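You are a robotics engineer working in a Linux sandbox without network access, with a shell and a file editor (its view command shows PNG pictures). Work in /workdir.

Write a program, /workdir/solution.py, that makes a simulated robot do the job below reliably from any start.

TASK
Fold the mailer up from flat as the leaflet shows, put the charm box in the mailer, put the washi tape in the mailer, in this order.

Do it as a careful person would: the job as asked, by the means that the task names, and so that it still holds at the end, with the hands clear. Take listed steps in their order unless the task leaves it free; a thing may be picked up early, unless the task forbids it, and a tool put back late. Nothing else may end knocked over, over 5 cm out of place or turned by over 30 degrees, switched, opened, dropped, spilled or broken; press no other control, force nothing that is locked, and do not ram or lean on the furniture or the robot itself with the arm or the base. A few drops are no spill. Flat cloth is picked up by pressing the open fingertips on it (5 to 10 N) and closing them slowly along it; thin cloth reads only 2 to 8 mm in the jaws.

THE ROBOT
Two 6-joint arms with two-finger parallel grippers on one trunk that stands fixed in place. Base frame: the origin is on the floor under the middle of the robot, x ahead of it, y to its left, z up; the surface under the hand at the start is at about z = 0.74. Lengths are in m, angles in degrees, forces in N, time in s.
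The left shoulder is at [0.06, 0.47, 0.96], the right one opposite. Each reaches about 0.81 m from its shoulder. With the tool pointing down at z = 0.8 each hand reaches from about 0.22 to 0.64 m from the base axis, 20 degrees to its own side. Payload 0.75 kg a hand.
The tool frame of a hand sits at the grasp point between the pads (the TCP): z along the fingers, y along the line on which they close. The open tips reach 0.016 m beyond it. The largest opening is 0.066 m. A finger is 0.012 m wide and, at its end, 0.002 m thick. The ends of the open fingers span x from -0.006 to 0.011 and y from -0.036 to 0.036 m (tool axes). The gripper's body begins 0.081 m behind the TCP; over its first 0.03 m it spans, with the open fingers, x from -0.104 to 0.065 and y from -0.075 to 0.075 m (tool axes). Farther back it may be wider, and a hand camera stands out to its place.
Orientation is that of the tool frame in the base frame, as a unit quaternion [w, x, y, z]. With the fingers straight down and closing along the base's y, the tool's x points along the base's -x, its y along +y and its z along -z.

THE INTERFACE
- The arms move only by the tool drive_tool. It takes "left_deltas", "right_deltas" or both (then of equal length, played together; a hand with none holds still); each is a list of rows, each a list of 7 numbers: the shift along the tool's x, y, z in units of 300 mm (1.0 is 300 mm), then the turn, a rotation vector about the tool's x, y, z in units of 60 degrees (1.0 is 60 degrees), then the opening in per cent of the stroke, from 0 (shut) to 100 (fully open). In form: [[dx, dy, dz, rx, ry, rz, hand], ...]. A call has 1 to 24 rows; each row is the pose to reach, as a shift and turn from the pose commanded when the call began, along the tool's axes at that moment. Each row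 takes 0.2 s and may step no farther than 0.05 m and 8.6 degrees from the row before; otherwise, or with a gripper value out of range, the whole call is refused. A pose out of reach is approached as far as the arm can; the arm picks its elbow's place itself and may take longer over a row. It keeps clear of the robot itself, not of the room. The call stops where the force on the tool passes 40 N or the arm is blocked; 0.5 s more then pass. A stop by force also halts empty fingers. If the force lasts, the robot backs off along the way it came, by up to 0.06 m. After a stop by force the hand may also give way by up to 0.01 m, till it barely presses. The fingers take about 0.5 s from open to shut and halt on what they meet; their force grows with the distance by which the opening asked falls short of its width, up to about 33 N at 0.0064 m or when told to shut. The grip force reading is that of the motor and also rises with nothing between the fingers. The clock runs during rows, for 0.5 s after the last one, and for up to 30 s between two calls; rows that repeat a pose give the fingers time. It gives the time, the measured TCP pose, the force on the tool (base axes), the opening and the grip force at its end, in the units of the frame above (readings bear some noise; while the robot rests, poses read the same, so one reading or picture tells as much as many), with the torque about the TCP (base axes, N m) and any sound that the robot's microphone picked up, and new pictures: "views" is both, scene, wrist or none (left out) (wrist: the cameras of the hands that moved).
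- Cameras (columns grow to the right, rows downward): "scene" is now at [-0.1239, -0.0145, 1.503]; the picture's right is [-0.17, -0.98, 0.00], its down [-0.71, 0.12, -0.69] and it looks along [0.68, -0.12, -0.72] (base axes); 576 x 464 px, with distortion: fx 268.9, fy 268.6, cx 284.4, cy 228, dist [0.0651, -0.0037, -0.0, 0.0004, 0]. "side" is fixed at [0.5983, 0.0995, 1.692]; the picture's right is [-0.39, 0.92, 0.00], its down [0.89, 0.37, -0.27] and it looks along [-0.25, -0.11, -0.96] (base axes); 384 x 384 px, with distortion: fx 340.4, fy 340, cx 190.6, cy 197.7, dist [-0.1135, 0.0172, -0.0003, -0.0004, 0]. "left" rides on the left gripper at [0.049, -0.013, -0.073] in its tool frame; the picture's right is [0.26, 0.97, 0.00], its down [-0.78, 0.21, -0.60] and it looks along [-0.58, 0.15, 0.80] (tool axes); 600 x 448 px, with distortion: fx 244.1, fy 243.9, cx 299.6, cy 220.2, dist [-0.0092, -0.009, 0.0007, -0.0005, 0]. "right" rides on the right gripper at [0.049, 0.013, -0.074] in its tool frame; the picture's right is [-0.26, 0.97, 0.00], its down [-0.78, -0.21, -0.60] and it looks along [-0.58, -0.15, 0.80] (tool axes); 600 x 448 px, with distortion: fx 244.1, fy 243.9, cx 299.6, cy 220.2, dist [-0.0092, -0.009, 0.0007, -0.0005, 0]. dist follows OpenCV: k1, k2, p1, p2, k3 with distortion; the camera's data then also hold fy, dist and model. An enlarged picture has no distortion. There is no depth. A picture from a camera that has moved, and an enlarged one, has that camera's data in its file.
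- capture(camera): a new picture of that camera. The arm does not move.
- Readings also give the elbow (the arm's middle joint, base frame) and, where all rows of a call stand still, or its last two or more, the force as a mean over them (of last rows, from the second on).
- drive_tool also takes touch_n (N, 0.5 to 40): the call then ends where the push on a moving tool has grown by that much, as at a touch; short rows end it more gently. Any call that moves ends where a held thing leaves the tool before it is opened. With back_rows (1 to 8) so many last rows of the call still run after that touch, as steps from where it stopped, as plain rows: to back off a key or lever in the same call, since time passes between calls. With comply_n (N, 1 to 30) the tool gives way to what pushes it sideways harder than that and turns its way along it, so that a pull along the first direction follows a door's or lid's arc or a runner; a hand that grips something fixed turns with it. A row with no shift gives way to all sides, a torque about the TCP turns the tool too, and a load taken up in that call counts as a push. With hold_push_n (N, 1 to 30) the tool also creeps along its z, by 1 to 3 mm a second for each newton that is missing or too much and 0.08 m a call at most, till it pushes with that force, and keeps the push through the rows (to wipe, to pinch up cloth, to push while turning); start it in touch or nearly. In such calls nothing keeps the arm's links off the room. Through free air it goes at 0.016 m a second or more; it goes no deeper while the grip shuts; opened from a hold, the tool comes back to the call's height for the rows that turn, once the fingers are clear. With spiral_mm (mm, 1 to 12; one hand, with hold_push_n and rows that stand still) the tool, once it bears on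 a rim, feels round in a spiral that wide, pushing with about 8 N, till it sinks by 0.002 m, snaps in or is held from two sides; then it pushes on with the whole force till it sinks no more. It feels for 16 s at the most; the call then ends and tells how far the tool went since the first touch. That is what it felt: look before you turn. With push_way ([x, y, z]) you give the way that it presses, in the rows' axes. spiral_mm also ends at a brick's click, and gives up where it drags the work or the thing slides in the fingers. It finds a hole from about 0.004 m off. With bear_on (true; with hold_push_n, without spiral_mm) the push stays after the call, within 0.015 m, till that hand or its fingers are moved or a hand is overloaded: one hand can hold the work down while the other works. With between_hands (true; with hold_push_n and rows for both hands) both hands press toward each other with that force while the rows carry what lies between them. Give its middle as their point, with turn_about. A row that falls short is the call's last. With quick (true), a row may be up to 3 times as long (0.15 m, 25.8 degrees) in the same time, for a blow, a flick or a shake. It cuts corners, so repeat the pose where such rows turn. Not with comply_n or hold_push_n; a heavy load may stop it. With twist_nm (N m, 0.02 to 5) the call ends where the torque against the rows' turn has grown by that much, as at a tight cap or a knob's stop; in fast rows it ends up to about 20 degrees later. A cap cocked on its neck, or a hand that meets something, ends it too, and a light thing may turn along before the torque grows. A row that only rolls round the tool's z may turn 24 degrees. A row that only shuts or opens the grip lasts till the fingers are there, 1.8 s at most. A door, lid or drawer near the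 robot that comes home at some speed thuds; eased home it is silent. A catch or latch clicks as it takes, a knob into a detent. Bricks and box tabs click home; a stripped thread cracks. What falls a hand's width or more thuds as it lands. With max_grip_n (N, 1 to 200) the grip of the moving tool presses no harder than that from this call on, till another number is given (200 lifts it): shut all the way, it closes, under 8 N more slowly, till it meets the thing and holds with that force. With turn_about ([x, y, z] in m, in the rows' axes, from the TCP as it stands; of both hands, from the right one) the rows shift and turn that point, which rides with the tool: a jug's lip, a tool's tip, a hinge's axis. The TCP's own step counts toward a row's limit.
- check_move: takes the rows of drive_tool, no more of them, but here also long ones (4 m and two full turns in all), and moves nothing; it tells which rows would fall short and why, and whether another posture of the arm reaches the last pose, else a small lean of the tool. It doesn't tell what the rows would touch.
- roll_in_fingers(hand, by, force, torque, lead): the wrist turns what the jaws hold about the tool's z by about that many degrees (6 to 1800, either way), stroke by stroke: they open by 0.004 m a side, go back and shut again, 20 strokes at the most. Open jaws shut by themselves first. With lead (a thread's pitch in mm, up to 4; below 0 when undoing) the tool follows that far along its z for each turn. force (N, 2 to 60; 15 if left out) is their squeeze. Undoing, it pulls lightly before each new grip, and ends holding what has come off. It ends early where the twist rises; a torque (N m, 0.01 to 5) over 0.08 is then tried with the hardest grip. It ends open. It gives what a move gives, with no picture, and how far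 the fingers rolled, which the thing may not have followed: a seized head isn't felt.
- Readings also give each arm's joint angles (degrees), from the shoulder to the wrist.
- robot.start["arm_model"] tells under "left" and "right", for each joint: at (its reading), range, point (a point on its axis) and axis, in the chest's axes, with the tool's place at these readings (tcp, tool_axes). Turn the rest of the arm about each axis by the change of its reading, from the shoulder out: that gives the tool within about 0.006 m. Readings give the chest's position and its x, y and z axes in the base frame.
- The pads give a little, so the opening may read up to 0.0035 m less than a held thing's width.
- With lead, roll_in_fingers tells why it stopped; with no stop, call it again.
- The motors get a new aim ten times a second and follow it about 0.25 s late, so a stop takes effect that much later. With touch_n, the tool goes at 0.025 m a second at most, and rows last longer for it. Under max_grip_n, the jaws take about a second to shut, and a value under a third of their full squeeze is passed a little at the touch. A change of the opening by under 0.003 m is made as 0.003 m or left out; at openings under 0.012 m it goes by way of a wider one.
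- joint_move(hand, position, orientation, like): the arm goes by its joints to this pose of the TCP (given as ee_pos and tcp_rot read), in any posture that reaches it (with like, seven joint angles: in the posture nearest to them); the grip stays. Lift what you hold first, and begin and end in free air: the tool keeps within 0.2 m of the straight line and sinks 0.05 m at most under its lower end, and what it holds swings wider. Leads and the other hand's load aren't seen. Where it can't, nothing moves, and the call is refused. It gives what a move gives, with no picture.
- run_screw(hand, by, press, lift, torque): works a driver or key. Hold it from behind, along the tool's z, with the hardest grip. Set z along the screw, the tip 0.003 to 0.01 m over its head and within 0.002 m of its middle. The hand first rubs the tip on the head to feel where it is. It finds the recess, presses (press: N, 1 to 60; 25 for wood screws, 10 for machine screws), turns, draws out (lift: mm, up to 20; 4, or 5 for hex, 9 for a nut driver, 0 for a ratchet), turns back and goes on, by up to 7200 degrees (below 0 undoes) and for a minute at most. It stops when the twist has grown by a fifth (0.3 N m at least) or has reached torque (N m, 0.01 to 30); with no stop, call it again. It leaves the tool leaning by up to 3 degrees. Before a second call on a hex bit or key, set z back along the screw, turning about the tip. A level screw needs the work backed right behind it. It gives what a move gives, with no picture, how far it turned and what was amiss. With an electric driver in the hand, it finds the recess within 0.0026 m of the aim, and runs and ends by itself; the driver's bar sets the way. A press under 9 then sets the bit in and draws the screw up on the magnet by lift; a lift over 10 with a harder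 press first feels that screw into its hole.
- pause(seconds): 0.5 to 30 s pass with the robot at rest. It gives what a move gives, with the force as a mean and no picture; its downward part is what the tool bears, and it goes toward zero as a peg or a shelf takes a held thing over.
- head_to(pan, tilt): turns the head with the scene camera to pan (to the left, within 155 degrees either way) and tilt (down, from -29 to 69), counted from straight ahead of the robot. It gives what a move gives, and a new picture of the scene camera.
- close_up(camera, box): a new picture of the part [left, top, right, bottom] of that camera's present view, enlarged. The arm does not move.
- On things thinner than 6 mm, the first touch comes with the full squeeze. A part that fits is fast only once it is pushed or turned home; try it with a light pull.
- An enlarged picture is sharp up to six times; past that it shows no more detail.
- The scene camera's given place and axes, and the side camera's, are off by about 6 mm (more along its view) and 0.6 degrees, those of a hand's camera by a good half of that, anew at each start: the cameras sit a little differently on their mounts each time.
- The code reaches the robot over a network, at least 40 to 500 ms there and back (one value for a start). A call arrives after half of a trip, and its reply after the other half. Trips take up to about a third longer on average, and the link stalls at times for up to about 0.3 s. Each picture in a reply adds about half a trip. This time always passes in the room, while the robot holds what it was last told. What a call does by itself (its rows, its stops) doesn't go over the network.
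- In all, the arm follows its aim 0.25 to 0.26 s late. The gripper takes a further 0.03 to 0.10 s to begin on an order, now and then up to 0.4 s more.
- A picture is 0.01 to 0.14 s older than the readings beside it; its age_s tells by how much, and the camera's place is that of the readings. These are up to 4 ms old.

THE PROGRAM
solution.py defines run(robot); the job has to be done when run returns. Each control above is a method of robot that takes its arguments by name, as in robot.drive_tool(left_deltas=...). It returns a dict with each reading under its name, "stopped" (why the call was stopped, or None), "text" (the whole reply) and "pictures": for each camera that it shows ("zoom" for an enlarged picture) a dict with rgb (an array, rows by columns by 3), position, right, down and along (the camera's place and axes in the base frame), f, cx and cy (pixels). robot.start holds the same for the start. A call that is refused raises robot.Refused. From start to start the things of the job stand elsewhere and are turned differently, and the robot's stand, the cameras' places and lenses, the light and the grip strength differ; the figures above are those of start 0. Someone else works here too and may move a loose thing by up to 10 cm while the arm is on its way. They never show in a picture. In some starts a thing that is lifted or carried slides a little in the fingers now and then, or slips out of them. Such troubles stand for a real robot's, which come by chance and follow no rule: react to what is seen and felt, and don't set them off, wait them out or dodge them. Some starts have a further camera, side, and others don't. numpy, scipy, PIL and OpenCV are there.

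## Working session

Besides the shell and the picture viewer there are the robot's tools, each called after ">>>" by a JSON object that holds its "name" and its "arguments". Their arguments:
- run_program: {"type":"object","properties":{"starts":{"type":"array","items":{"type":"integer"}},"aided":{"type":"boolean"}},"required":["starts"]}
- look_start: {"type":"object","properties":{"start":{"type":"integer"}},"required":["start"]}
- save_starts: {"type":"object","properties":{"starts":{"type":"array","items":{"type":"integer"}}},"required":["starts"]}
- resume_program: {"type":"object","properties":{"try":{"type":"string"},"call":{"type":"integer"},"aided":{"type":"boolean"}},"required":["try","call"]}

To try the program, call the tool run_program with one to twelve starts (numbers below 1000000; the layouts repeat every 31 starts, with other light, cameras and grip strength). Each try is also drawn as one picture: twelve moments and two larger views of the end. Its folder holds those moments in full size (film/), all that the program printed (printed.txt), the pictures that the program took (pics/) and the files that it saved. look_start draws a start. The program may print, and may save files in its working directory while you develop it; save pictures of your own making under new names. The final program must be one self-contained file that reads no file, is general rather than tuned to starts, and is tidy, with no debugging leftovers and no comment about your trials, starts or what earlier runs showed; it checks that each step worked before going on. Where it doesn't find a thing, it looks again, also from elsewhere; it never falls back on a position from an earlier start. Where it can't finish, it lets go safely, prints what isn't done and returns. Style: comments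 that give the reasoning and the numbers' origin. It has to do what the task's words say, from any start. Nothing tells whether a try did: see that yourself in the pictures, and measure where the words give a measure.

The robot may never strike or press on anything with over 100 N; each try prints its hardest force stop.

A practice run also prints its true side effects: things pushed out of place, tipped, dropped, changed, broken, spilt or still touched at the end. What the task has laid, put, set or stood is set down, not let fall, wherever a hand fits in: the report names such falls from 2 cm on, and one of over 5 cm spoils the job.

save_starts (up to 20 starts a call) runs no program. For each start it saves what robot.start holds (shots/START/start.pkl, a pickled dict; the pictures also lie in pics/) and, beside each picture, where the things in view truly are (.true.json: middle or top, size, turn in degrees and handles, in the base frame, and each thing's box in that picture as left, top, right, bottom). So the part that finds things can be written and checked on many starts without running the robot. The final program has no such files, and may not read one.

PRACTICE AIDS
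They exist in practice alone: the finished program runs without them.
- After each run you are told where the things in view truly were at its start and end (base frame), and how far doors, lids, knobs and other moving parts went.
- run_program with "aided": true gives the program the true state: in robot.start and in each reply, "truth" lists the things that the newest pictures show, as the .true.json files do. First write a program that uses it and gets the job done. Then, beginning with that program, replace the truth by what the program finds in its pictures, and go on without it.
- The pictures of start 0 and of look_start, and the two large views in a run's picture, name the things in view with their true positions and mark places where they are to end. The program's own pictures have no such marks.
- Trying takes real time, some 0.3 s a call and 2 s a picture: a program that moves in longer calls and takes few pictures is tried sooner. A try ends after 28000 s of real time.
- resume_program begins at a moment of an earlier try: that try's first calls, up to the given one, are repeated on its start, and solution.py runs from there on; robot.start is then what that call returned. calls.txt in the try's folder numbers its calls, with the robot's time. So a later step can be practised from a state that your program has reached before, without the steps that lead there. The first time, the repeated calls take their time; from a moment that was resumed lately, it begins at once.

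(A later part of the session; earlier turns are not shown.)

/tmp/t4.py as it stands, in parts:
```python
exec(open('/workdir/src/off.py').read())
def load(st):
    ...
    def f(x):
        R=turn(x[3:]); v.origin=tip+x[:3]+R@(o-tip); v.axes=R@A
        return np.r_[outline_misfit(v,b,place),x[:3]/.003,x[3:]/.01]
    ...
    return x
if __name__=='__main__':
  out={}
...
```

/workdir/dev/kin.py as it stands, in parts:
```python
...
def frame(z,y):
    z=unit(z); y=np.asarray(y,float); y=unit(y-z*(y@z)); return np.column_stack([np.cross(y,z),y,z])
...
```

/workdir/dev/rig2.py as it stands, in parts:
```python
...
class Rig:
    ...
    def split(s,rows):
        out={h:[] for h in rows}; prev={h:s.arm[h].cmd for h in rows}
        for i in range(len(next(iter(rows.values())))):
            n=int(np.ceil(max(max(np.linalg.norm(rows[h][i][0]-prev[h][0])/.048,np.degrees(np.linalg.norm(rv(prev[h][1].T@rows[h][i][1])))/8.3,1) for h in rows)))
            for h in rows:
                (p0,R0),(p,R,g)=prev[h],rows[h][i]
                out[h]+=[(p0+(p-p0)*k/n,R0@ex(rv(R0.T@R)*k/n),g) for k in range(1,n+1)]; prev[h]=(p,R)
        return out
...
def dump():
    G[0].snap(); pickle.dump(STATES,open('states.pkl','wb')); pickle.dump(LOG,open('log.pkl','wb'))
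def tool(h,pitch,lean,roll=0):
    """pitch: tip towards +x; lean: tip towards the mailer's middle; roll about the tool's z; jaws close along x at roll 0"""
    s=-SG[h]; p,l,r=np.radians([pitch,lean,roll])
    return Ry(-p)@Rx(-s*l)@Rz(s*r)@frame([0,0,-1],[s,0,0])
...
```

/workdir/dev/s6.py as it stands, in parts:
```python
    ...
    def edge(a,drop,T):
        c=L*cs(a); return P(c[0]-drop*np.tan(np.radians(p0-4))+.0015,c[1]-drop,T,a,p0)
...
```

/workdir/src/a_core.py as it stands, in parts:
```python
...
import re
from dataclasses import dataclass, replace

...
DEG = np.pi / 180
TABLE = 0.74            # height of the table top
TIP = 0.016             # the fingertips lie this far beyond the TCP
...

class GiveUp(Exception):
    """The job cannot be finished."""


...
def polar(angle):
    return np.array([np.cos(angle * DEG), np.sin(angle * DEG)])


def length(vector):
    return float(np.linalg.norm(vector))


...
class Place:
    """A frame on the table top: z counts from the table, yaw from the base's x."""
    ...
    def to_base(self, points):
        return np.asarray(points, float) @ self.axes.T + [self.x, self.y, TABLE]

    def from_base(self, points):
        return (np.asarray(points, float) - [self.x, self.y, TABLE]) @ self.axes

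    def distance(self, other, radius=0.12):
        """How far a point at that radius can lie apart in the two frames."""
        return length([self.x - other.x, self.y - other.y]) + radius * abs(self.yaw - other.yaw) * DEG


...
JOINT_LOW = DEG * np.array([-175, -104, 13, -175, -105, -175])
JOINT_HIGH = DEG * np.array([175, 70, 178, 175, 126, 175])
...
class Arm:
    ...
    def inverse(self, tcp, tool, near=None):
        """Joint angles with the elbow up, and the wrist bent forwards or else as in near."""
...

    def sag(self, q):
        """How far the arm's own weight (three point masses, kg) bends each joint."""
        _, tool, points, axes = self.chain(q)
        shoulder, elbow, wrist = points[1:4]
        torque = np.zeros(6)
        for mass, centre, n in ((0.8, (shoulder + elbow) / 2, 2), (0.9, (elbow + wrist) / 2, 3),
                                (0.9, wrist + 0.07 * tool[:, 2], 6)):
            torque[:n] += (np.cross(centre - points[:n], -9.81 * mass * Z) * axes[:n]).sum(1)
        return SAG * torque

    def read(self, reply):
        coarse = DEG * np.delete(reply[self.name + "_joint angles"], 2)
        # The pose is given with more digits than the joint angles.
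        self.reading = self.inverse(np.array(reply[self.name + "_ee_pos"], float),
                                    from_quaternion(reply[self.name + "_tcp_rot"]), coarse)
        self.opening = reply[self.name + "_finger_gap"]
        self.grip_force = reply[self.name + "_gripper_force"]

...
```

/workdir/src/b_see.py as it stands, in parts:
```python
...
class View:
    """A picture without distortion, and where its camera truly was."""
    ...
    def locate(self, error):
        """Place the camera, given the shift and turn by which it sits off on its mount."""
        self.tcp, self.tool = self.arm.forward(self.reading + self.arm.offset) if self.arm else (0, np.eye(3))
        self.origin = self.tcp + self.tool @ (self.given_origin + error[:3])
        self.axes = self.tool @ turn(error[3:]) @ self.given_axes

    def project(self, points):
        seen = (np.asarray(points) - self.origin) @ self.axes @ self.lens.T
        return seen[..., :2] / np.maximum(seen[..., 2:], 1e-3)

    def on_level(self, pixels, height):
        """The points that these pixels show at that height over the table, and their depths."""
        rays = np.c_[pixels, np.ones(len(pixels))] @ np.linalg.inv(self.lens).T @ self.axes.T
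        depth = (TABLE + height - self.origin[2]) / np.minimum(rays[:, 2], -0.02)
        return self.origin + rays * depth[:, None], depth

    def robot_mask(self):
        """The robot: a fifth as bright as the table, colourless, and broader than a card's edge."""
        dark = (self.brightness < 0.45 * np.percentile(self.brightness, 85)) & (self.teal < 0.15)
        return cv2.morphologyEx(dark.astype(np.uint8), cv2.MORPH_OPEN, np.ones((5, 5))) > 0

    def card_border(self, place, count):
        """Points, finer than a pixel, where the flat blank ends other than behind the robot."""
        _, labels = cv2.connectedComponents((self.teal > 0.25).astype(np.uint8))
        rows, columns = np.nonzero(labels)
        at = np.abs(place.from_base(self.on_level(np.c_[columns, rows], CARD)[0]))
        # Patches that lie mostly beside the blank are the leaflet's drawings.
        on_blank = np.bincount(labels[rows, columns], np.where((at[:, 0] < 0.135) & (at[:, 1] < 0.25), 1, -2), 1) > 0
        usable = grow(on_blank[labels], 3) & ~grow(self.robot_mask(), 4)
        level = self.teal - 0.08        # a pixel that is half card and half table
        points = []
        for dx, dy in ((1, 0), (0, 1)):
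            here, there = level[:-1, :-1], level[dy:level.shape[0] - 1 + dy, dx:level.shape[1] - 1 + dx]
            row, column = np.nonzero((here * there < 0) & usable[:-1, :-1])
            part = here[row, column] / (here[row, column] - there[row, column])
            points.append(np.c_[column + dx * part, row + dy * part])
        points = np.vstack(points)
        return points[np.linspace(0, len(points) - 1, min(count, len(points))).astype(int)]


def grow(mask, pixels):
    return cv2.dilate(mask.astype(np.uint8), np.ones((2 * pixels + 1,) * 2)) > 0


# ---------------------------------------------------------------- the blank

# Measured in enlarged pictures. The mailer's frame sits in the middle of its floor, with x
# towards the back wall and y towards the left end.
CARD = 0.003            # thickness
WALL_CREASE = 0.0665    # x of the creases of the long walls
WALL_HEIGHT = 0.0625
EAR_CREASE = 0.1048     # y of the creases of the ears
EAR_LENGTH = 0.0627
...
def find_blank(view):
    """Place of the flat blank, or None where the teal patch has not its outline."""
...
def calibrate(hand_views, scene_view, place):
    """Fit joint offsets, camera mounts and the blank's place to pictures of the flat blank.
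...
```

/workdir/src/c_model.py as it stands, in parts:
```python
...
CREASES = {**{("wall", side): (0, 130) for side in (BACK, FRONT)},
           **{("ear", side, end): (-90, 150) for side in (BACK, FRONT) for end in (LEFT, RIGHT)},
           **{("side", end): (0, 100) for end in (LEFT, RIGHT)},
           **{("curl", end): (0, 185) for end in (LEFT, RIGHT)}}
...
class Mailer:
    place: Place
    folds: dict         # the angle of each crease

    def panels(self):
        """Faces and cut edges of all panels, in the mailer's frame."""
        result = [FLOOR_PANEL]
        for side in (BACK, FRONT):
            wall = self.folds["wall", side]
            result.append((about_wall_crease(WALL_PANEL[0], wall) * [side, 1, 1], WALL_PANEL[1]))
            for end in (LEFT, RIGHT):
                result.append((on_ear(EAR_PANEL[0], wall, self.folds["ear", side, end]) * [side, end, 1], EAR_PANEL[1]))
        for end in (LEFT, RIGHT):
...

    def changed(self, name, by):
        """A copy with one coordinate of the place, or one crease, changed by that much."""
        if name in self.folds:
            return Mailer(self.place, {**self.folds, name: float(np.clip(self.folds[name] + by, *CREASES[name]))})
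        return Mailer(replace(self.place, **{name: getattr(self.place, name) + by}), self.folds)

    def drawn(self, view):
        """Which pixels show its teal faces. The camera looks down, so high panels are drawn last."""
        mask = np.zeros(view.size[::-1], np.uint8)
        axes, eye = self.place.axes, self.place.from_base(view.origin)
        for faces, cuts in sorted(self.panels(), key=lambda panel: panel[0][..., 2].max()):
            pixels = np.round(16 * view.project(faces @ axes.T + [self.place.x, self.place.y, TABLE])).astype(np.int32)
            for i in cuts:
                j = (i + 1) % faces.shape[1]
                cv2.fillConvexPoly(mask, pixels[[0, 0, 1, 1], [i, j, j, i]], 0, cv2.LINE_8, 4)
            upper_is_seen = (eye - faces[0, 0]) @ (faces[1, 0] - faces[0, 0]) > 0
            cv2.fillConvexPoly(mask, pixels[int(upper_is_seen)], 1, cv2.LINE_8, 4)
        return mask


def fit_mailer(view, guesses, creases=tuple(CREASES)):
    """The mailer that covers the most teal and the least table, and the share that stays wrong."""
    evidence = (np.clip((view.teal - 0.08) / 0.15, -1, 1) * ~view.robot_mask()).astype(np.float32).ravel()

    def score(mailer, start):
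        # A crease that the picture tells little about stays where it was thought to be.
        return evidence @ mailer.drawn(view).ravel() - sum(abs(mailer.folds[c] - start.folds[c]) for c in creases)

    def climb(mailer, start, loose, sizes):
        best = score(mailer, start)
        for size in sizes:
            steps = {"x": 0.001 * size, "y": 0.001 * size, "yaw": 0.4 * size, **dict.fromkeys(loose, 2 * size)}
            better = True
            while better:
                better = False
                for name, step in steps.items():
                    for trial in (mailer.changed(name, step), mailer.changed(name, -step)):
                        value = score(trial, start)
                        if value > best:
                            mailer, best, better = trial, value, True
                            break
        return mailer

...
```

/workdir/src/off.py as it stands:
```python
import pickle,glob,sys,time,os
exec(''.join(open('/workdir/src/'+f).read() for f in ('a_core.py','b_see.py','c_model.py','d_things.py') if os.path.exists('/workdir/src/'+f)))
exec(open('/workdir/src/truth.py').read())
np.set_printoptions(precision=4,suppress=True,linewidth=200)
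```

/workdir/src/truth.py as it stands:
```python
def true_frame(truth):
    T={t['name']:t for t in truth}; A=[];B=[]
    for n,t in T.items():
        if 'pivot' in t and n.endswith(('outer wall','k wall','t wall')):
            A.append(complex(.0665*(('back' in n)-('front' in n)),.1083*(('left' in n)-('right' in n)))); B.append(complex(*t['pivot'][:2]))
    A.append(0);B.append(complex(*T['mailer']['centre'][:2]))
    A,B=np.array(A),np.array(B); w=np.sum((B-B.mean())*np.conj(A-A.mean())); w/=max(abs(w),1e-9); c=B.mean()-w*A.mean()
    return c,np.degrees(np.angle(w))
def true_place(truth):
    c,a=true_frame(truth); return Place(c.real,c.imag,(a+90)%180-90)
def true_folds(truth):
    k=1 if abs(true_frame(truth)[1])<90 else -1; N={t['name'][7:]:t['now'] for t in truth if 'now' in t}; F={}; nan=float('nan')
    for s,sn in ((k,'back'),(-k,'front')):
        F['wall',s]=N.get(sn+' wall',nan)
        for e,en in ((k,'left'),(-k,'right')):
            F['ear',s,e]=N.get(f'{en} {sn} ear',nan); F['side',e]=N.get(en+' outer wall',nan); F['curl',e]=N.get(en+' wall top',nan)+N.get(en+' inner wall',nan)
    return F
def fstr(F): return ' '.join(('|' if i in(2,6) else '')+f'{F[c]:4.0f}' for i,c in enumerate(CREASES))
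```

View /tmp/m.png

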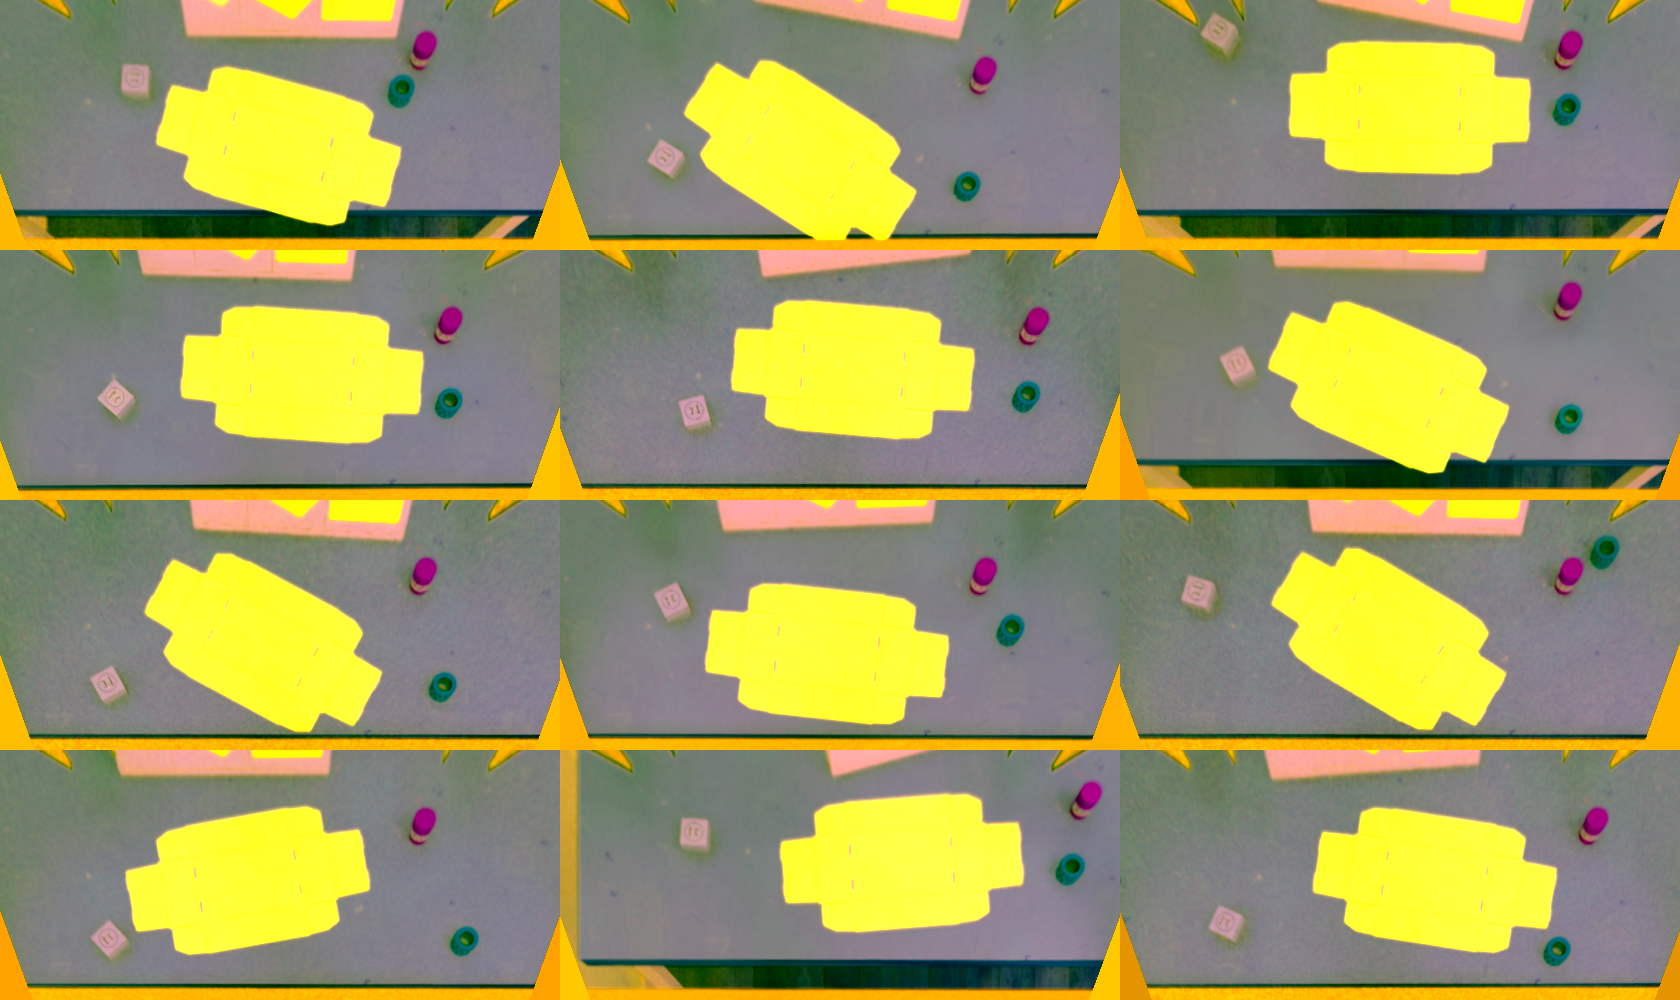

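```bash
cd /workdir; python3 - <<'E'
s=open('src/c_model.py').read()
a=s.index("def fit_mailer(")
s=s[:a]+'''def climb(score, model, creases=(), sizes=(8, 3, 1)):
    """Change place and creases, in steps of so many mm, for as long as the score grows."""
    best = score(model)
    for size in sizes:
        steps = {"x": 0.001 * size, "y": 0.001 * size, "yaw": 0.001 * size / model.radius / DEG,
                 **dict.fromkeys(creases, 2 * size)}
        better = True
        while better:
            better = False
            for name, step in steps.items():
                for trial in (model.changed(name, step), model.changed(name, -step)):
                    value = score(trial)
                    if value > best:
                        model, best, better = trial, value, True
                        break
    return model


def fit_mailer(views, guesses, creases=()):
    """The mailer that covers the most teal and the least table, and the share that stays wrong.

    The best guess has its place fitted, and these creases are tried through their whole range.
    """
    evidence = [(np.clip((view.teal - 0.08) / 0.15, -1, 1) * ~view.robot_mask()).astype(np.float32) for view in views]

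    def cover(mailer):
        panels = mailer.panels()
        return sum(seen.ravel() @ drawn(panels, mailer.place, view).ravel() for view, seen in zip(views, evidence))

    def score(mailer):      # a crease that the pictures tell little about stays as it was guessed
        return cover(mailer) - 2 * sum(abs(mailer.folds[crease] - guess.folds[crease]) for crease in creases)

    mailer = guess = max((climb(cover, guess, sizes=(24, 8, 3, 1)) for guess in guesses), key=cover)
    for sizes in ((3, 1), (1, 0.4)):
        for crease in creases:
            changes = np.r_[0, np.arange(*CREASES[crease], 6) - mailer.folds[crease]]
            mailer = max((mailer.changed(crease, by) for by in changes), key=score)
        mailer = climb(score, mailer, creases, sizes)
    mask, seen = drawn(mailer.panels(), mailer.place, views[0]) > 0, evidence[0]
    _, patches = cv2.connectedComponents((seen > 0).astype(np.uint8))
    card = np.isin(patches, patches[mask & (seen > 0)])
    wrong = without_slivers((card & ~mask) | (mask & (seen < 0)), 4)
    return mailer, wrong.sum() / max((card & mask).sum(), 1)
'''
a=s.index("    def drawn(self, view):"); b=s.index("def climb(")
s=s[:a].rstrip()+'''


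def drawn(panels, place, view):
    """Which pixels show teal faces. The cameras look down, so high panels are drawn last."""
    mask = np.zeros(view.size[::-1], np.uint8)
    axes, eye = place.axes, place.from_base(view.origin)
    for faces, cuts in sorted(panels, key=lambda panel: panel[0][..., 2].max()):
        pixels = fine_pixels(view.project(faces @ axes.T + [place.x, place.y, TABLE]))
        for i in cuts:
            j = (i + 1) % faces.shape[1]
            cv2.fillConvexPoly(mask, pixels[[0, 0, 1, 1], [i, j, j, i]], 0, shift=4)
        upper_is_seen = (eye - faces[0, 0]) @ (faces[1, 0] - faces[0, 0]) > 0
        cv2.fillConvexPoly(mask, pixels[int(upper_is_seen)], 1, shift=4)
    return mask


'''+s[b:]
s=s.replace('''    folds: dict         # the angle of each crease
''','''    folds: dict         # the angle of each crease
    radius = 0.14
''').replace('''        return Mailer(replace(self.place, **{name: getattr(self.place, name) + by}), self.folds)
''','''        return Mailer(self.place.changed(name, by), self.folds)

    def folded(self, folds):
        return Mailer(self.place, {**self.folds, **folds})
''').replace("return Mailer(self.place, {**self.folds, name: float(np.clip(self.folds[name] + by, *CREASES[name]))})","return self.folded({name: float(np.clip(self.folds[name] + by, *CREASES[name]))})")
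open('src/c_model.py','w').write(s)

s=open('src/a_core.py').read()
s=s.replace('''    def distance(self, other, radius=0.12):''','''    def changed(self, name, by):
        return replace(self, **{name: getattr(self, name) + by})

    def towards(self, other, part):
        return Place(*(a + (b - a) * part for a, b in zip(astuple(self), astuple(other))))

    def distance(self, other, radius=0.12):''').replace("from dataclasses import dataclass, replace","from collections import Counter\nfrom dataclasses import astuple, dataclass, replace")
s=s.replace('''class GiveUp(Exception):''','''class Moved(Exception):
    """A thing is no longer where it was seen."""


class GiveUp(Exception):''')
s=s.replace('''    def sag(self, q):''','''    def leeway(self, tip, tool):
        """By how many degrees the joints stay inside their ranges with the fingertips there."""
        q = self.inverse(tip - TIP * tool[:, 2], tool)
        # Near its straight position the wrist would have to whirl round, so it stays bent by 15 degrees.
        return min(*(q - JOINT_LOW), *(JOINT_HIGH - q), q[4] - 15 * DEG) / DEG

    def sag(self, q):''')
open('src/a_core.py','w').write(s)

s=open('src/b_see.py').read()
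s=s.replace("return cv2.morphologyEx(dark.astype(np.uint8), cv2.MORPH_OPEN, np.ones((5, 5))) > 0","return without_slivers(dark, 5)")
s=s.replace('''* 2)) > 0
''','''* 2)) > 0


def without_slivers(mask, pixels):
    return cv2.morphologyEx(mask.astype(np.uint8), cv2.MORPH_OPEN, np.ones((pixels, pixels))) > 0


def fine_pixels(pixels):
    """Pixel positions in sixteenths, as OpenCV draws them with shift=4."""
    return np.round(16 * np.clip(pixels, -1e5, 1e5)).astype(np.int32)
''',1)
s=s.replace('''    def card_border(''','''    def tint(self):
        """How much bluer and how much greener than the bare table each pixel is (log ratios to red)."""
        logs = np.log(cv2.GaussianBlur(self.rgb, (0, 0), 1) + 4)
        tint = logs[..., [2, 1]] - logs[..., :1]
        rows, columns = np.nonzero((self.teal < 0.05) & ~grow(self.robot_mask(), 3))
        x, y, _ = self.on_level(np.c_[columns, rows], 0)[0].T
        on_table = (np.abs(x - 0.48) < 0.2) & (np.abs(y) < 0.55)
        if on_table.sum() > 1000:
            rows, columns = rows[on_table], columns[on_table]
        return (tint - np.median(tint[rows, columns], axis=0)).transpose(2, 0, 1)

    def card_border(''')
open('src/b_see.py','w').write(s)

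open('src/d_things.py','w').write('''

# ---------------------------------------------------------------- the things to pack

@dataclass(frozen=True)
class Kind:
    """Size and colour of a thing, measured in enlarged pictures."""
    name: str
    width: float
    thickness: float
    is_round: bool
    bluer: tuple        # the range of its tint against the table
    greener: tuple


CHARM_BOX = Kind("charm box", 0.05, 0.026, False, (0.06, 0.24), (-0.03, 0.12))      # cream
WASHI_TAPE = Kind("washi tape", 0.044, 0.02, True, (-3.0, -0.3), (-0.17, 0.15))     # yellow


@dataclass
class Thing:
    """A thing that lies flat or, after a fall, stands on its edge with its faces towards its y."""
    kind: Kind
    place: Place
    on_edge: bool = False
    radius = 0.03

    @property
    def height(self):
        return self.kind.width if self.on_edge else self.kind.thickness

    @property
    def grip_width(self):
        return self.kind.thickness if self.on_edge else self.kind.width

    def changed(self, name, by):
        return replace(self, place=self.place.changed(name, by))

    def points(self):
        """Its corners, in the base frame."""
        rim = polar(np.arange(0, 360, 15)).T if self.kind.is_round else np.array([(1, 1), (1, -1), (-1, -1), (-1, 1)])
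        points = np.array([(*corner, face * self.kind.thickness / 2) for corner in rim * self.kind.width / 2
                           for face in (-1, 1)])
        return self.place.to_base((points[:, [0, 2, 1]] if self.on_edge else points) + Z * self.height / 2)

    def drawn(self, view):
        mask = np.zeros(view.size[::-1], np.uint8)
        return cv2.fillConvexPoly(mask, cv2.convexHull(fine_pixels(view.project(self.points()))), 1, shift=4)


def find_thing(view, kind, near=None):
    """The patch of the thing's colour that has its outline; None where there is none."""
    bluer, greener = view.tint()
    robot = grow(view.robot_mask(), 3)
    coloured = ((kind.bluer[0] < bluer) & (bluer < kind.bluer[1]) & ~robot
                & (kind.greener[0] < greener) & (greener < kind.greener[1]))
    # Robot and mailer may hide a part of it, so only the bare table speaks firmly against it.
    against = np.where(robot, 0, np.where(view.teal > 0.08, -0.2, -1)).astype(np.float32)
    best, found = 0.65, None
    for contour in cv2.findContours(without_slivers(coloured, 5).astype(np.uint8),
                                    cv2.RETR_EXTERNAL, cv2.CHAIN_APPROX_NONE)[0]:
        patch = cv2.fillConvexPoly(np.zeros(coloured.shape, np.uint8), cv2.convexHull(contour), 1) > 0
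        x, y, _ = view.on_level(np.argwhere(patch)[:, ::-1].mean(0, keepdims=True), kind.thickness / 2)[0][0]
        if not (0.15 < x < 0.78 and abs(y) < 0.7) or (near and length([x - near.x, y - near.y]) > 0.13):
            continue
        if not 0.4 < patch.sum() / max(Thing(kind, Place(x, y)).drawn(view).sum(), 1) < 1.7:
            continue
        evidence = np.where(patch & ~robot, 1, against).ravel()

        def score(thing):
            return evidence @ thing.drawn(view).ravel()

        for on_edge in (False, True):
            thing = max((Thing(kind, Place(x, y, yaw), on_edge) for yaw in range(-90, 90, 15)), key=score)
            thing = climb(score, thing, sizes=(4, 1.5, 0.5))
            likeness = score(thing) / (patch & ~robot).sum() - 0.05 * on_edge      # lying flat is far likelier
            if likeness > best:
                best, found = likeness, thing
    return found


class Room:
    """Where the table is bare, but for the mailer, as a scene picture shows it."""
    CELL = 0.004

    def __init__(self, view, movable):
        """The movable things are left out. What the robot hides is taken to be bare."""
        bluer, greener = view.tint()
        self.x, self.y = np.meshgrid(np.arange(0.2, 0.72, self.CELL), np.arange(-0.62, 0.62, self.CELL), indexing="ij")
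        # The bare table's tint varies by about 0.03; marks on it are slivers.
        bare = ((np.abs(bluer) < 0.1) & (np.abs(greener) < 0.08)) | grow(view.teal > 0.2, 3)
        for thing in movable:
            bare |= grow(thing.drawn(view), 4)
        pixels = view.project(np.dstack([self.x, self.y, np.full_like(self.x, TABLE)])).astype(np.float32)
        taken = cv2.remap(without_slivers(~bare, 4).astype(np.uint8), pixels, None, cv2.INTER_NEAREST, borderValue=1)
        self.clearance = self.CELL * cv2.distanceTransform(1 - taken, cv2.DIST_L2, 5)

    def around(self, points):
        """How far these points are from the nearest obstacle or edge."""
        cells = np.round((np.asarray(points)[..., :2] - [self.x[0, 0], self.y[0, 0]]) / self.CELL).astype(int)
        cells = np.clip(cells, 0, np.array(self.x.shape) - 1)
        return self.clearance[cells[..., 0], cells[..., 1]]
''')
E
export OMP_NUM_THREADS=1; cat > /tmp/t15.py <<'E'
exec(open('/tmp/t4.py').read().split("if __name__")[0])
for st in map(int,sys.argv[1:]):
    arms,V,ZZ,tp=load(st); p0=find_blank(ZZ[1]); err,place,share=calibrate([V[1][:12],V[-1][:12]],ZZ[1],p0)
    L=pickle.load(open(f'/workdir/runs/049_start{st}/log.pkl','rb')); T={t['name']:t for n,k,r in L for t in r.get('truth',[])}
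    for v in ZZ: v.locate(err)
    for i,k in enumerate((CHARM_BOX,WASHI_TAPE)):
        c=place.to_base(tp.from_base(T[k.name]['centre'])); yaw=T[k.name]['yaw']-tp.yaw+place.yaw; out=[]
        for v in (ZZ[0],ZZ[2+i]):
            t0=time.time(); t=find_thing(v,k)
            out.append('None' if t is None else f"{(t.place.x-c[0])*1e3:5.1f} {(t.place.y-c[1])*1e3:5.1f} {((t.place.yaw-yaw+45)%90-45)*(1-i):5.1f} {'EDGE'*t.on_edge} {time.time()-t0:.1f}s")
        W=[]
        for v in V[1-2*i]:
            v.locate(v.arm.mount); p=v.project(c)
            if 30<p[0]<570 and 30<p[1]<420 and length(c-v.origin)<.3:
                t=find_thing(v,k,Place(*c[:2])); W.append('None' if t is None else f"({(t.place.x-c[0])*1e3:.0f} {(t.place.y-c[1])*1e3:.0f} {((t.place.yaw-yaw+45)%90-45)*(1-i):.0f}{'E'*t.on_edge})")
        print(st,k.name[:5],' | '.join(out),*W)
E
(python3 /tmp/t15.py 0 1 2 3 4 5 > /tmp/o1 2>&1 &  python3 /tmp/t15.py 6 7 8 9 14 18 > /tmp/o2 2>&1; wait; cat /tmp/o1 /tmp/o2)
```

```text
0 charm -296.5 216.8   9.6  0.1s | -293.4 228.7   6.8 EDGE 0.1s None None None None
0 washi  -9.7   6.7  -0.0 EDGE 0.0s | -12.1   6.6   0.0 EDGE 0.1s (0 -0 -0) None (-1 0 -0) None (-0 1 -0) (-0 0 -0) (-1 0 0) (-1 0 0) None (-2 0 -0) None
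1 charm   7.5   2.3 -12.5  0.0s |   6.0   3.1  -5.1  0.0s (1 3 -0) (5 13 -1) (4 4 0) (4 6 -2) (4 6 -2)
1 washi  -4.0   6.3  -0.0 EDGE 0.0s |   1.2  -0.5  -0.0  0.0s (0 -0 -0) (1 0 -0) (0 0 -0)
2 charm -389.2 121.1  33.1 EDGE 0.1s | None
2 washi  -6.4   8.8  -0.0 EDGE 0.0s |   1.1   0.3  -0.0  0.0s None None None None None
3 charm   3.6   1.2  -4.2  0.1s |   6.8   4.3  -2.3  0.0s (2 6 1)
3 washi   2.2   0.5  -0.0  0.0s |   1.1   1.0  -0.0  0.0s (1 -1 -0) (1 -0 -0) (1 -0 -0) (1 -0 -0)
4 charm   9.7   4.8   0.4  0.0s |   8.5   4.3   0.4  0.1s (-1 6 0) (2 2 0) (-2 17 1)
4 washi   1.1  -0.2  -0.0  0.0s |   0.4   0.0  -0.0  0.0s (0 0 -0) (1 0 -0) (0 0 -0)
5 charm -226.2 160.3 -31.4  0.1s |   6.0   1.6   1.6  0.1s None None (1 0 -1) None None
5 washi None |  -8.4   9.8   0.0 EDGE 0.1s (-0 2 0)
6 charm   8.8   4.9   0.5  0.0s |   7.4   4.4   0.5  0.0s (0 -0 1) (2 1 1) (-4 11 -0)
6 washi  -6.6   8.7   0.0 EDGE 0.0s |  -0.3   0.3  -0.0  0.0s (-0 -0 0)
7 charm   9.2   3.8  -2.7  0.0s |   9.3   3.3  -1.8  0.0s None None None None
7 washi -10.3   5.3   0.0 EDGE 0.0s |  -0.5  -0.0   0.0  0.0s None (-1 -0 0) None
8 charm None | None None
8 washi None | None
9 charm  -1.9  -2.6   5.6 EDGE 0.0s |  -2.5  -3.4   0.8 EDGE 0.0s (-2 3 -4) (-1 2 -0)
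9 washi  -5.5   7.6   0.0 EDGE 0.0s |   1.5   0.5  -0.0  0.0s
14 charm None |  10.2   4.4   7.5  0.0s None None None
14 washi None |  -0.1  -0.5   0.0  0.0s None None
18 charm   7.5   1.0  -5.9  0.0s |   6.0   1.8  -5.9  0.0s (-3 10 -20)
18 washi   2.3   1.7  -0.0  0.0s |   1.6   0.7  -0.0  0.0s
```

```bash
cd /workdir; export OMP_NUM_THREADS=1; cat > /tmp/t16.py <<'E'
exec(open('/tmp/t4.py').read().split("if __name__")[0])
D=[]
for st in [0,1,2,3,4,5,6,7,8,9,14,18]:
    arms,V,ZZ,tp=load(st); p0=find_blank(ZZ[1]); err,place,share=calibrate([V[1][:12],V[-1][:12]],ZZ[1],p0)
    L=pickle.load(open(f'/workdir/runs/049_start{st}/log.pkl','rb')); T={t['name']:t for n,k,r in L for t in r.get('truth',[])}
    for v in ZZ: v.locate(err)
    for i,k in enumerate((CHARM_BOX,WASHI_TAPE)):
        c=place.to_base(tp.from_base(T[k.name]['centre'])); yaw=T[k.name]['yaw']-tp.yaw+place.yaw; W=[]
        for v in V[1-2*i]:
            v.locate(v.arm.mount); p=v.project(c)
            if 40<p[0]<560 and 40<p[1]<410 and length(c-v.origin)<.3: W.append(v)
        for j,v in enumerate([ZZ[0],ZZ[2+i]]+W[:3]):
            d=dict(v.__dict__); d['arm']=None; d['rgb']=d['rgb'].astype(np.float16); del d['teal'],d['brightness']; D.append((st,i,j,c,yaw,d))
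pickle.dump(D,open('/tmp/things.pkl','wb'))
E
python3 /tmp/t16.py; cat > /tmp/t17.py <<'E'
exec(open('/workdir/src/off.py').read())
def items():
    for st,i,j,c,yaw,d in pickle.load(open('/tmp/things.pkl','rb')):
        v=View.__new__(View); v.__dict__=d; v.rgb=v.rgb.astype(np.float32); r,g,b=v.rgb.transpose(2,0,1); v.brightness=(r+g+b)/3; v.teal=(g+b-2*r)/(3*v.brightness+20)
        yield st,(CHARM_BOX,WASHI_TAPE)[i],j,c,yaw,v
if __name__=='__main__':
  ims=[]
  for st,k,j,c,yaw,v in items():
    if j in(1,2) and st in (0,2,4,5,7,8,14,18):
        a,b=v.tint(); p=v.project(c); f=lambda im:cv2.resize(cv2.getRectSubPix(np.float32(im),(100,100),tuple(map(float,p))),None,fx=1.4,fy=1.4)
        rgb=np.dstack([f(v.rgb[...,q]) for q in range(3)]); A=np.dstack([f(128+a*(600 if k is CHARM_BOX else 120))]*3); A[f(v.robot_mask())>.5]=(255,0,0)
        im=np.clip(np.hstack([rgb,A]),0,255).astype(np.uint8); cv2.putText(im,f'{st} {j}',(2,12),0,.4,(255,0,0)); ims.append(im)
  while len(ims)%6: ims.append(ims[0]*0)
  cv2.imwrite('/tmp/m.png',np.vstack([np.hstack(ims[k:k+6]) for k in range(0,len(ims),6)])[...,::-1])
E
python3 /tmp/t17.py
```

```text
(no output)
```

View /tmp/m.png

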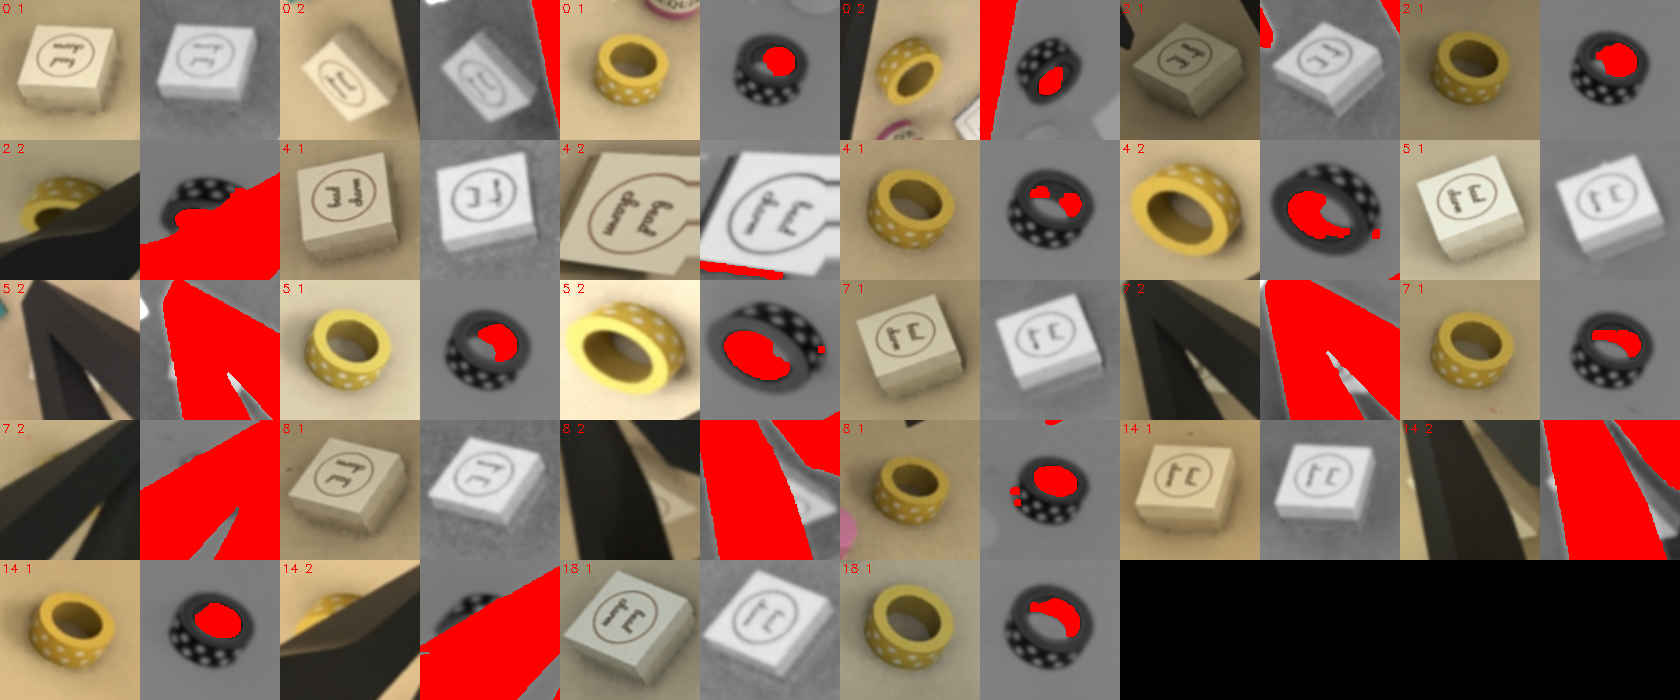

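```bash
cd /workdir; export OMP_NUM_THREADS=1; python3 - <<'E'
s=open('src/d_things.py').read()
a=s.index("@dataclass(frozen=True)"); b=s.index("class Room:")
s=s[:a]+'''@dataclass(frozen=True)
class Kind:
    """Size and colour of a thing, measured in enlarged pictures."""
    name: str
    width: float
    thickness: float
    is_round: bool
    coloured: float     # how much of its thickness, from the top, differs from the table in tint
    tint: tuple         # how much bluer and greener than the table that part is


CHARM_BOX = Kind("charm box", 0.05, 0.026, False, 0.012, (0.14, 0.04))      # the lid is cream
WASHI_TAPE = Kind("washi tape", 0.044, 0.02, True, 0.02, (-0.7, -0.03))     # yellow


@dataclass
class Thing:
    """A thing that lies flat or, after a fall, stands on its edge with its faces towards its y."""
    kind: Kind
    place: Place
    on_edge: bool = False
    radius = 0.03

    @property
    def height(self):
        return self.kind.width if self.on_edge else self.kind.thickness

    @property
    def grip_width(self):
        return self.kind.thickness if self.on_edge else self.kind.width

    def changed(self, name, by):
        return replace(self, place=self.place.changed(name, by))

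    def drawn(self, view, whole=False):
        """Which pixels show its coloured part, or the whole of it."""
        kind = self.kind
        rim = polar(np.arange(0, 360, 15)).T if kind.is_round else np.array([(1, 1), (1, -1), (-1, -1), (-1, 1)])
        depth = kind.thickness if whole or self.on_edge else kind.coloured
        points = np.array([(*corner, kind.thickness / 2 - down) for corner in rim * kind.width / 2 for down in (0, depth)])
        points = self.place.to_base((points[:, [0, 2, 1]] if self.on_edge else points) + Z * self.height / 2)
        mask = np.zeros(view.size[::-1], np.uint8)
        return cv2.fillConvexPoly(mask, cv2.convexHull(fine_pixels(view.project(points))), 1, shift=4)


def find_thing(view, kind, near=None):
    """The patch of the thing's colour that is most like its outline; None where there is none."""
    bluer, greener = view.tint()
    robot = grow(view.robot_mask() & (bluer > -0.25), 3)        # the tape's inside is dark too, but yellow
    strength = np.where(robot | (view.teal > 0.08) | (np.abs(greener - kind.tint[1]) > 0.15), 0, bluer / kind.tint[0])
    best, found = 0.75, None
    # Shade shifts the tints a little, so patches are cut out at several levels.
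    for level in (0.45, 0.25, 0.7):
        coloured = without_slivers(cv2.morphologyEx((strength > level).astype(np.uint8), cv2.MORPH_CLOSE, np.ones((3, 3))), 3)
        for contour in cv2.findContours(coloured.astype(np.uint8), cv2.RETR_EXTERNAL, cv2.CHAIN_APPROX_NONE)[0]:
            x, y, _ = view.on_level(contour[:, 0].mean(0, keepdims=True), kind.thickness * 0.6)[0][0]
            if len(contour) < 40 or not (0.15 < x < 0.78 and abs(y) < 0.7) or near and near.distance(Place(x, y), 0) > 0.13:
                continue
            patch = cv2.drawContours(np.zeros(coloured.shape, np.uint8), [contour], 0, 1, cv2.FILLED) > 0
            patch &= ~robot
            if not 0.5 < patch.sum() / max(Thing(kind, Place(x, y)).drawn(view).sum(), 1) < 2:
                continue
            band = grow(patch, 7) & ~grow(patch, 3) & ~robot
            if not band.any() or np.median(strength[patch]) - np.median(strength[band]) < 0.5:
                continue
            evidence = np.where(patch, 1, np.where(robot, 0, -1)).astype(np.float32).ravel()

            def score(thing):
                return evidence @ thing.drawn(view).ravel()

            for on_edge in (False, True):
                thing = max((Thing(kind, Place(x, y, yaw), on_edge) for yaw in range(-90, 90, 15)), key=score)
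                thing = climb(score, thing, sizes=(4, 1.5, 0.5))
                likeness = score(thing) / patch.sum() - 0.06 * on_edge      # lying flat is far likelier
                if likeness > best:
                    best, found = likeness, thing
    return found


'''+s[b:]
s=s.replace("grow(thing.drawn(view), 4)","grow(thing.drawn(view, whole=True), 4)")
open('src/d_things.py','w').write(s)
E
cat > /tmp/t18.py <<'E'
exec(open('/tmp/t17.py').read().split("if __name__")[0])
exec(open('/workdir/src/d_things.py').read().replace("    return found\n","    return found,best\n"))
last=None
for st,k,j,c,yaw,v in items():
    if last!=(st,k): print(); print(st,k.name[:5],end=' '); last=(st,k)
    hid=(Thing(k,Place(c[0],c[1],yaw)).drawn(v)>0)[v.robot_mask()&(v.teal>-.2)].sum()/max(1,Thing(k,Place(c[0],c[1],yaw)).drawn(v).sum())
    t,b=find_thing(v,k,Place(*c[:2]) if j>1 else None)
    print(('None' if t is None else f"({(t.place.x-c[0])*1e3:.0f} {(t.place.y-c[1])*1e3:.0f} {((t.place.yaw-yaw+45)%90-45)*(not k.is_round):.0f}{'E'*t.on_edge} {b:.2f})")+(f'h{hid:.1f}' if hid>.1 else ''),end=' ')
E
time python3 /tmp/t18.py
```

```text
0 charm (-296 208 8 1.00) (1 -0 0 0.97) (11 -0 -3 0.81) Noneh0.9 None 
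0 washi (1 0 -0 0.96) (-0 0 0 0.96) (1 -0 -0 0.96) (-1 -0 -0 0.98)h0.1 (0 -0 -0 0.97) 
1 charm (3 2 -0 0.93) (1 -1 -0 0.96) (0 0 1 0.98) (0 -0 0 0.98)h0.4 (-0 0 1 0.98)h0.2 
1 washi (2 -0 -0 0.96) (1 -0 -0 0.97) (0 -0 -0 0.98) (1 0 -0 0.98) (1 0 -0 0.99) 
2 charm (-389 117 30E 0.93) (1 -1 0 0.90) 
2 washi (2 0 -0 0.97) (1 -0 -0 0.96) Noneh0.4 Noneh0.5 Noneh0.8 
3 charm (-1 -1 -0 0.94) (-1 -2 -0 0.95) (-2 1 0 0.97) 
3 washi (2 1 -0 0.98) (1 1 -0 0.97) (1 -1 0 0.97) (1 -0 0 0.96) (1 -0 -0 0.96) 
4 charm (3 2 2 0.95) (2 1 0 0.97) (-0 3 0 0.99) (1 2 0 0.92) (-1 8 1 0.98) 
4 washi (1 -1 -0 0.97) (1 -0 -0 0.97) (0 -0 -0 0.96) (1 -0 -0 0.96) (0 0 -0 0.97) 
5 charm (3 -0 -1 0.94) (1 -2 1 0.97) Noneh1.0 Noneh0.8 (2 0 1 0.98)h0.5 
5 washi (2 2 0 0.96) (0 2 0 0.98) (-0 1 0 0.97) 
6 charm (3 1 2 0.95) (1 0 1 0.97) (-0 -0 -0 0.97) (0 0 1 0.96) (-2 5 -0 0.96) 
6 washi (1 1 -0 0.97) (0 0 -0 0.97) (-0 -0 -0 0.97) 
7 charm (2 -1 -3 0.96) (1 -0 -1 0.98) Noneh0.9 Noneh0.9 None 
7 washi (0 -1 0 0.96) (-0 -1 0 0.97) Noneh1.0 (-1 -1 0 0.90)h0.2 Noneh0.7 
8 charm (5 1 -2 0.93) (3 -0 -2 0.96) Noneh0.7 
8 washi (1 0 0 0.95) (-1 -0 0 0.96) 
9 charm (1 -0 2 0.93) (2 -0 1 0.98) (-0 1 -1 0.96) 
9 washi (3 0 -0 0.98) (2 0 -0 0.97) 
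14 charm (3 2 2 0.95) (2 1 1 0.97) Noneh0.8 Noneh0.4 Noneh0.7 
14 washi (2 -1 0 0.95) (-0 -0 -0 0.94) Noneh0.8 Noneh0.6 
18 charm (3 -1 -0 0.96) (1 -1 -0 0.97) 
18 washi (3 1 -0 0.98) (2 0 -0 0.98) 
real	0m6.141s
user	0m5.480s
sys	0m0.715s
```

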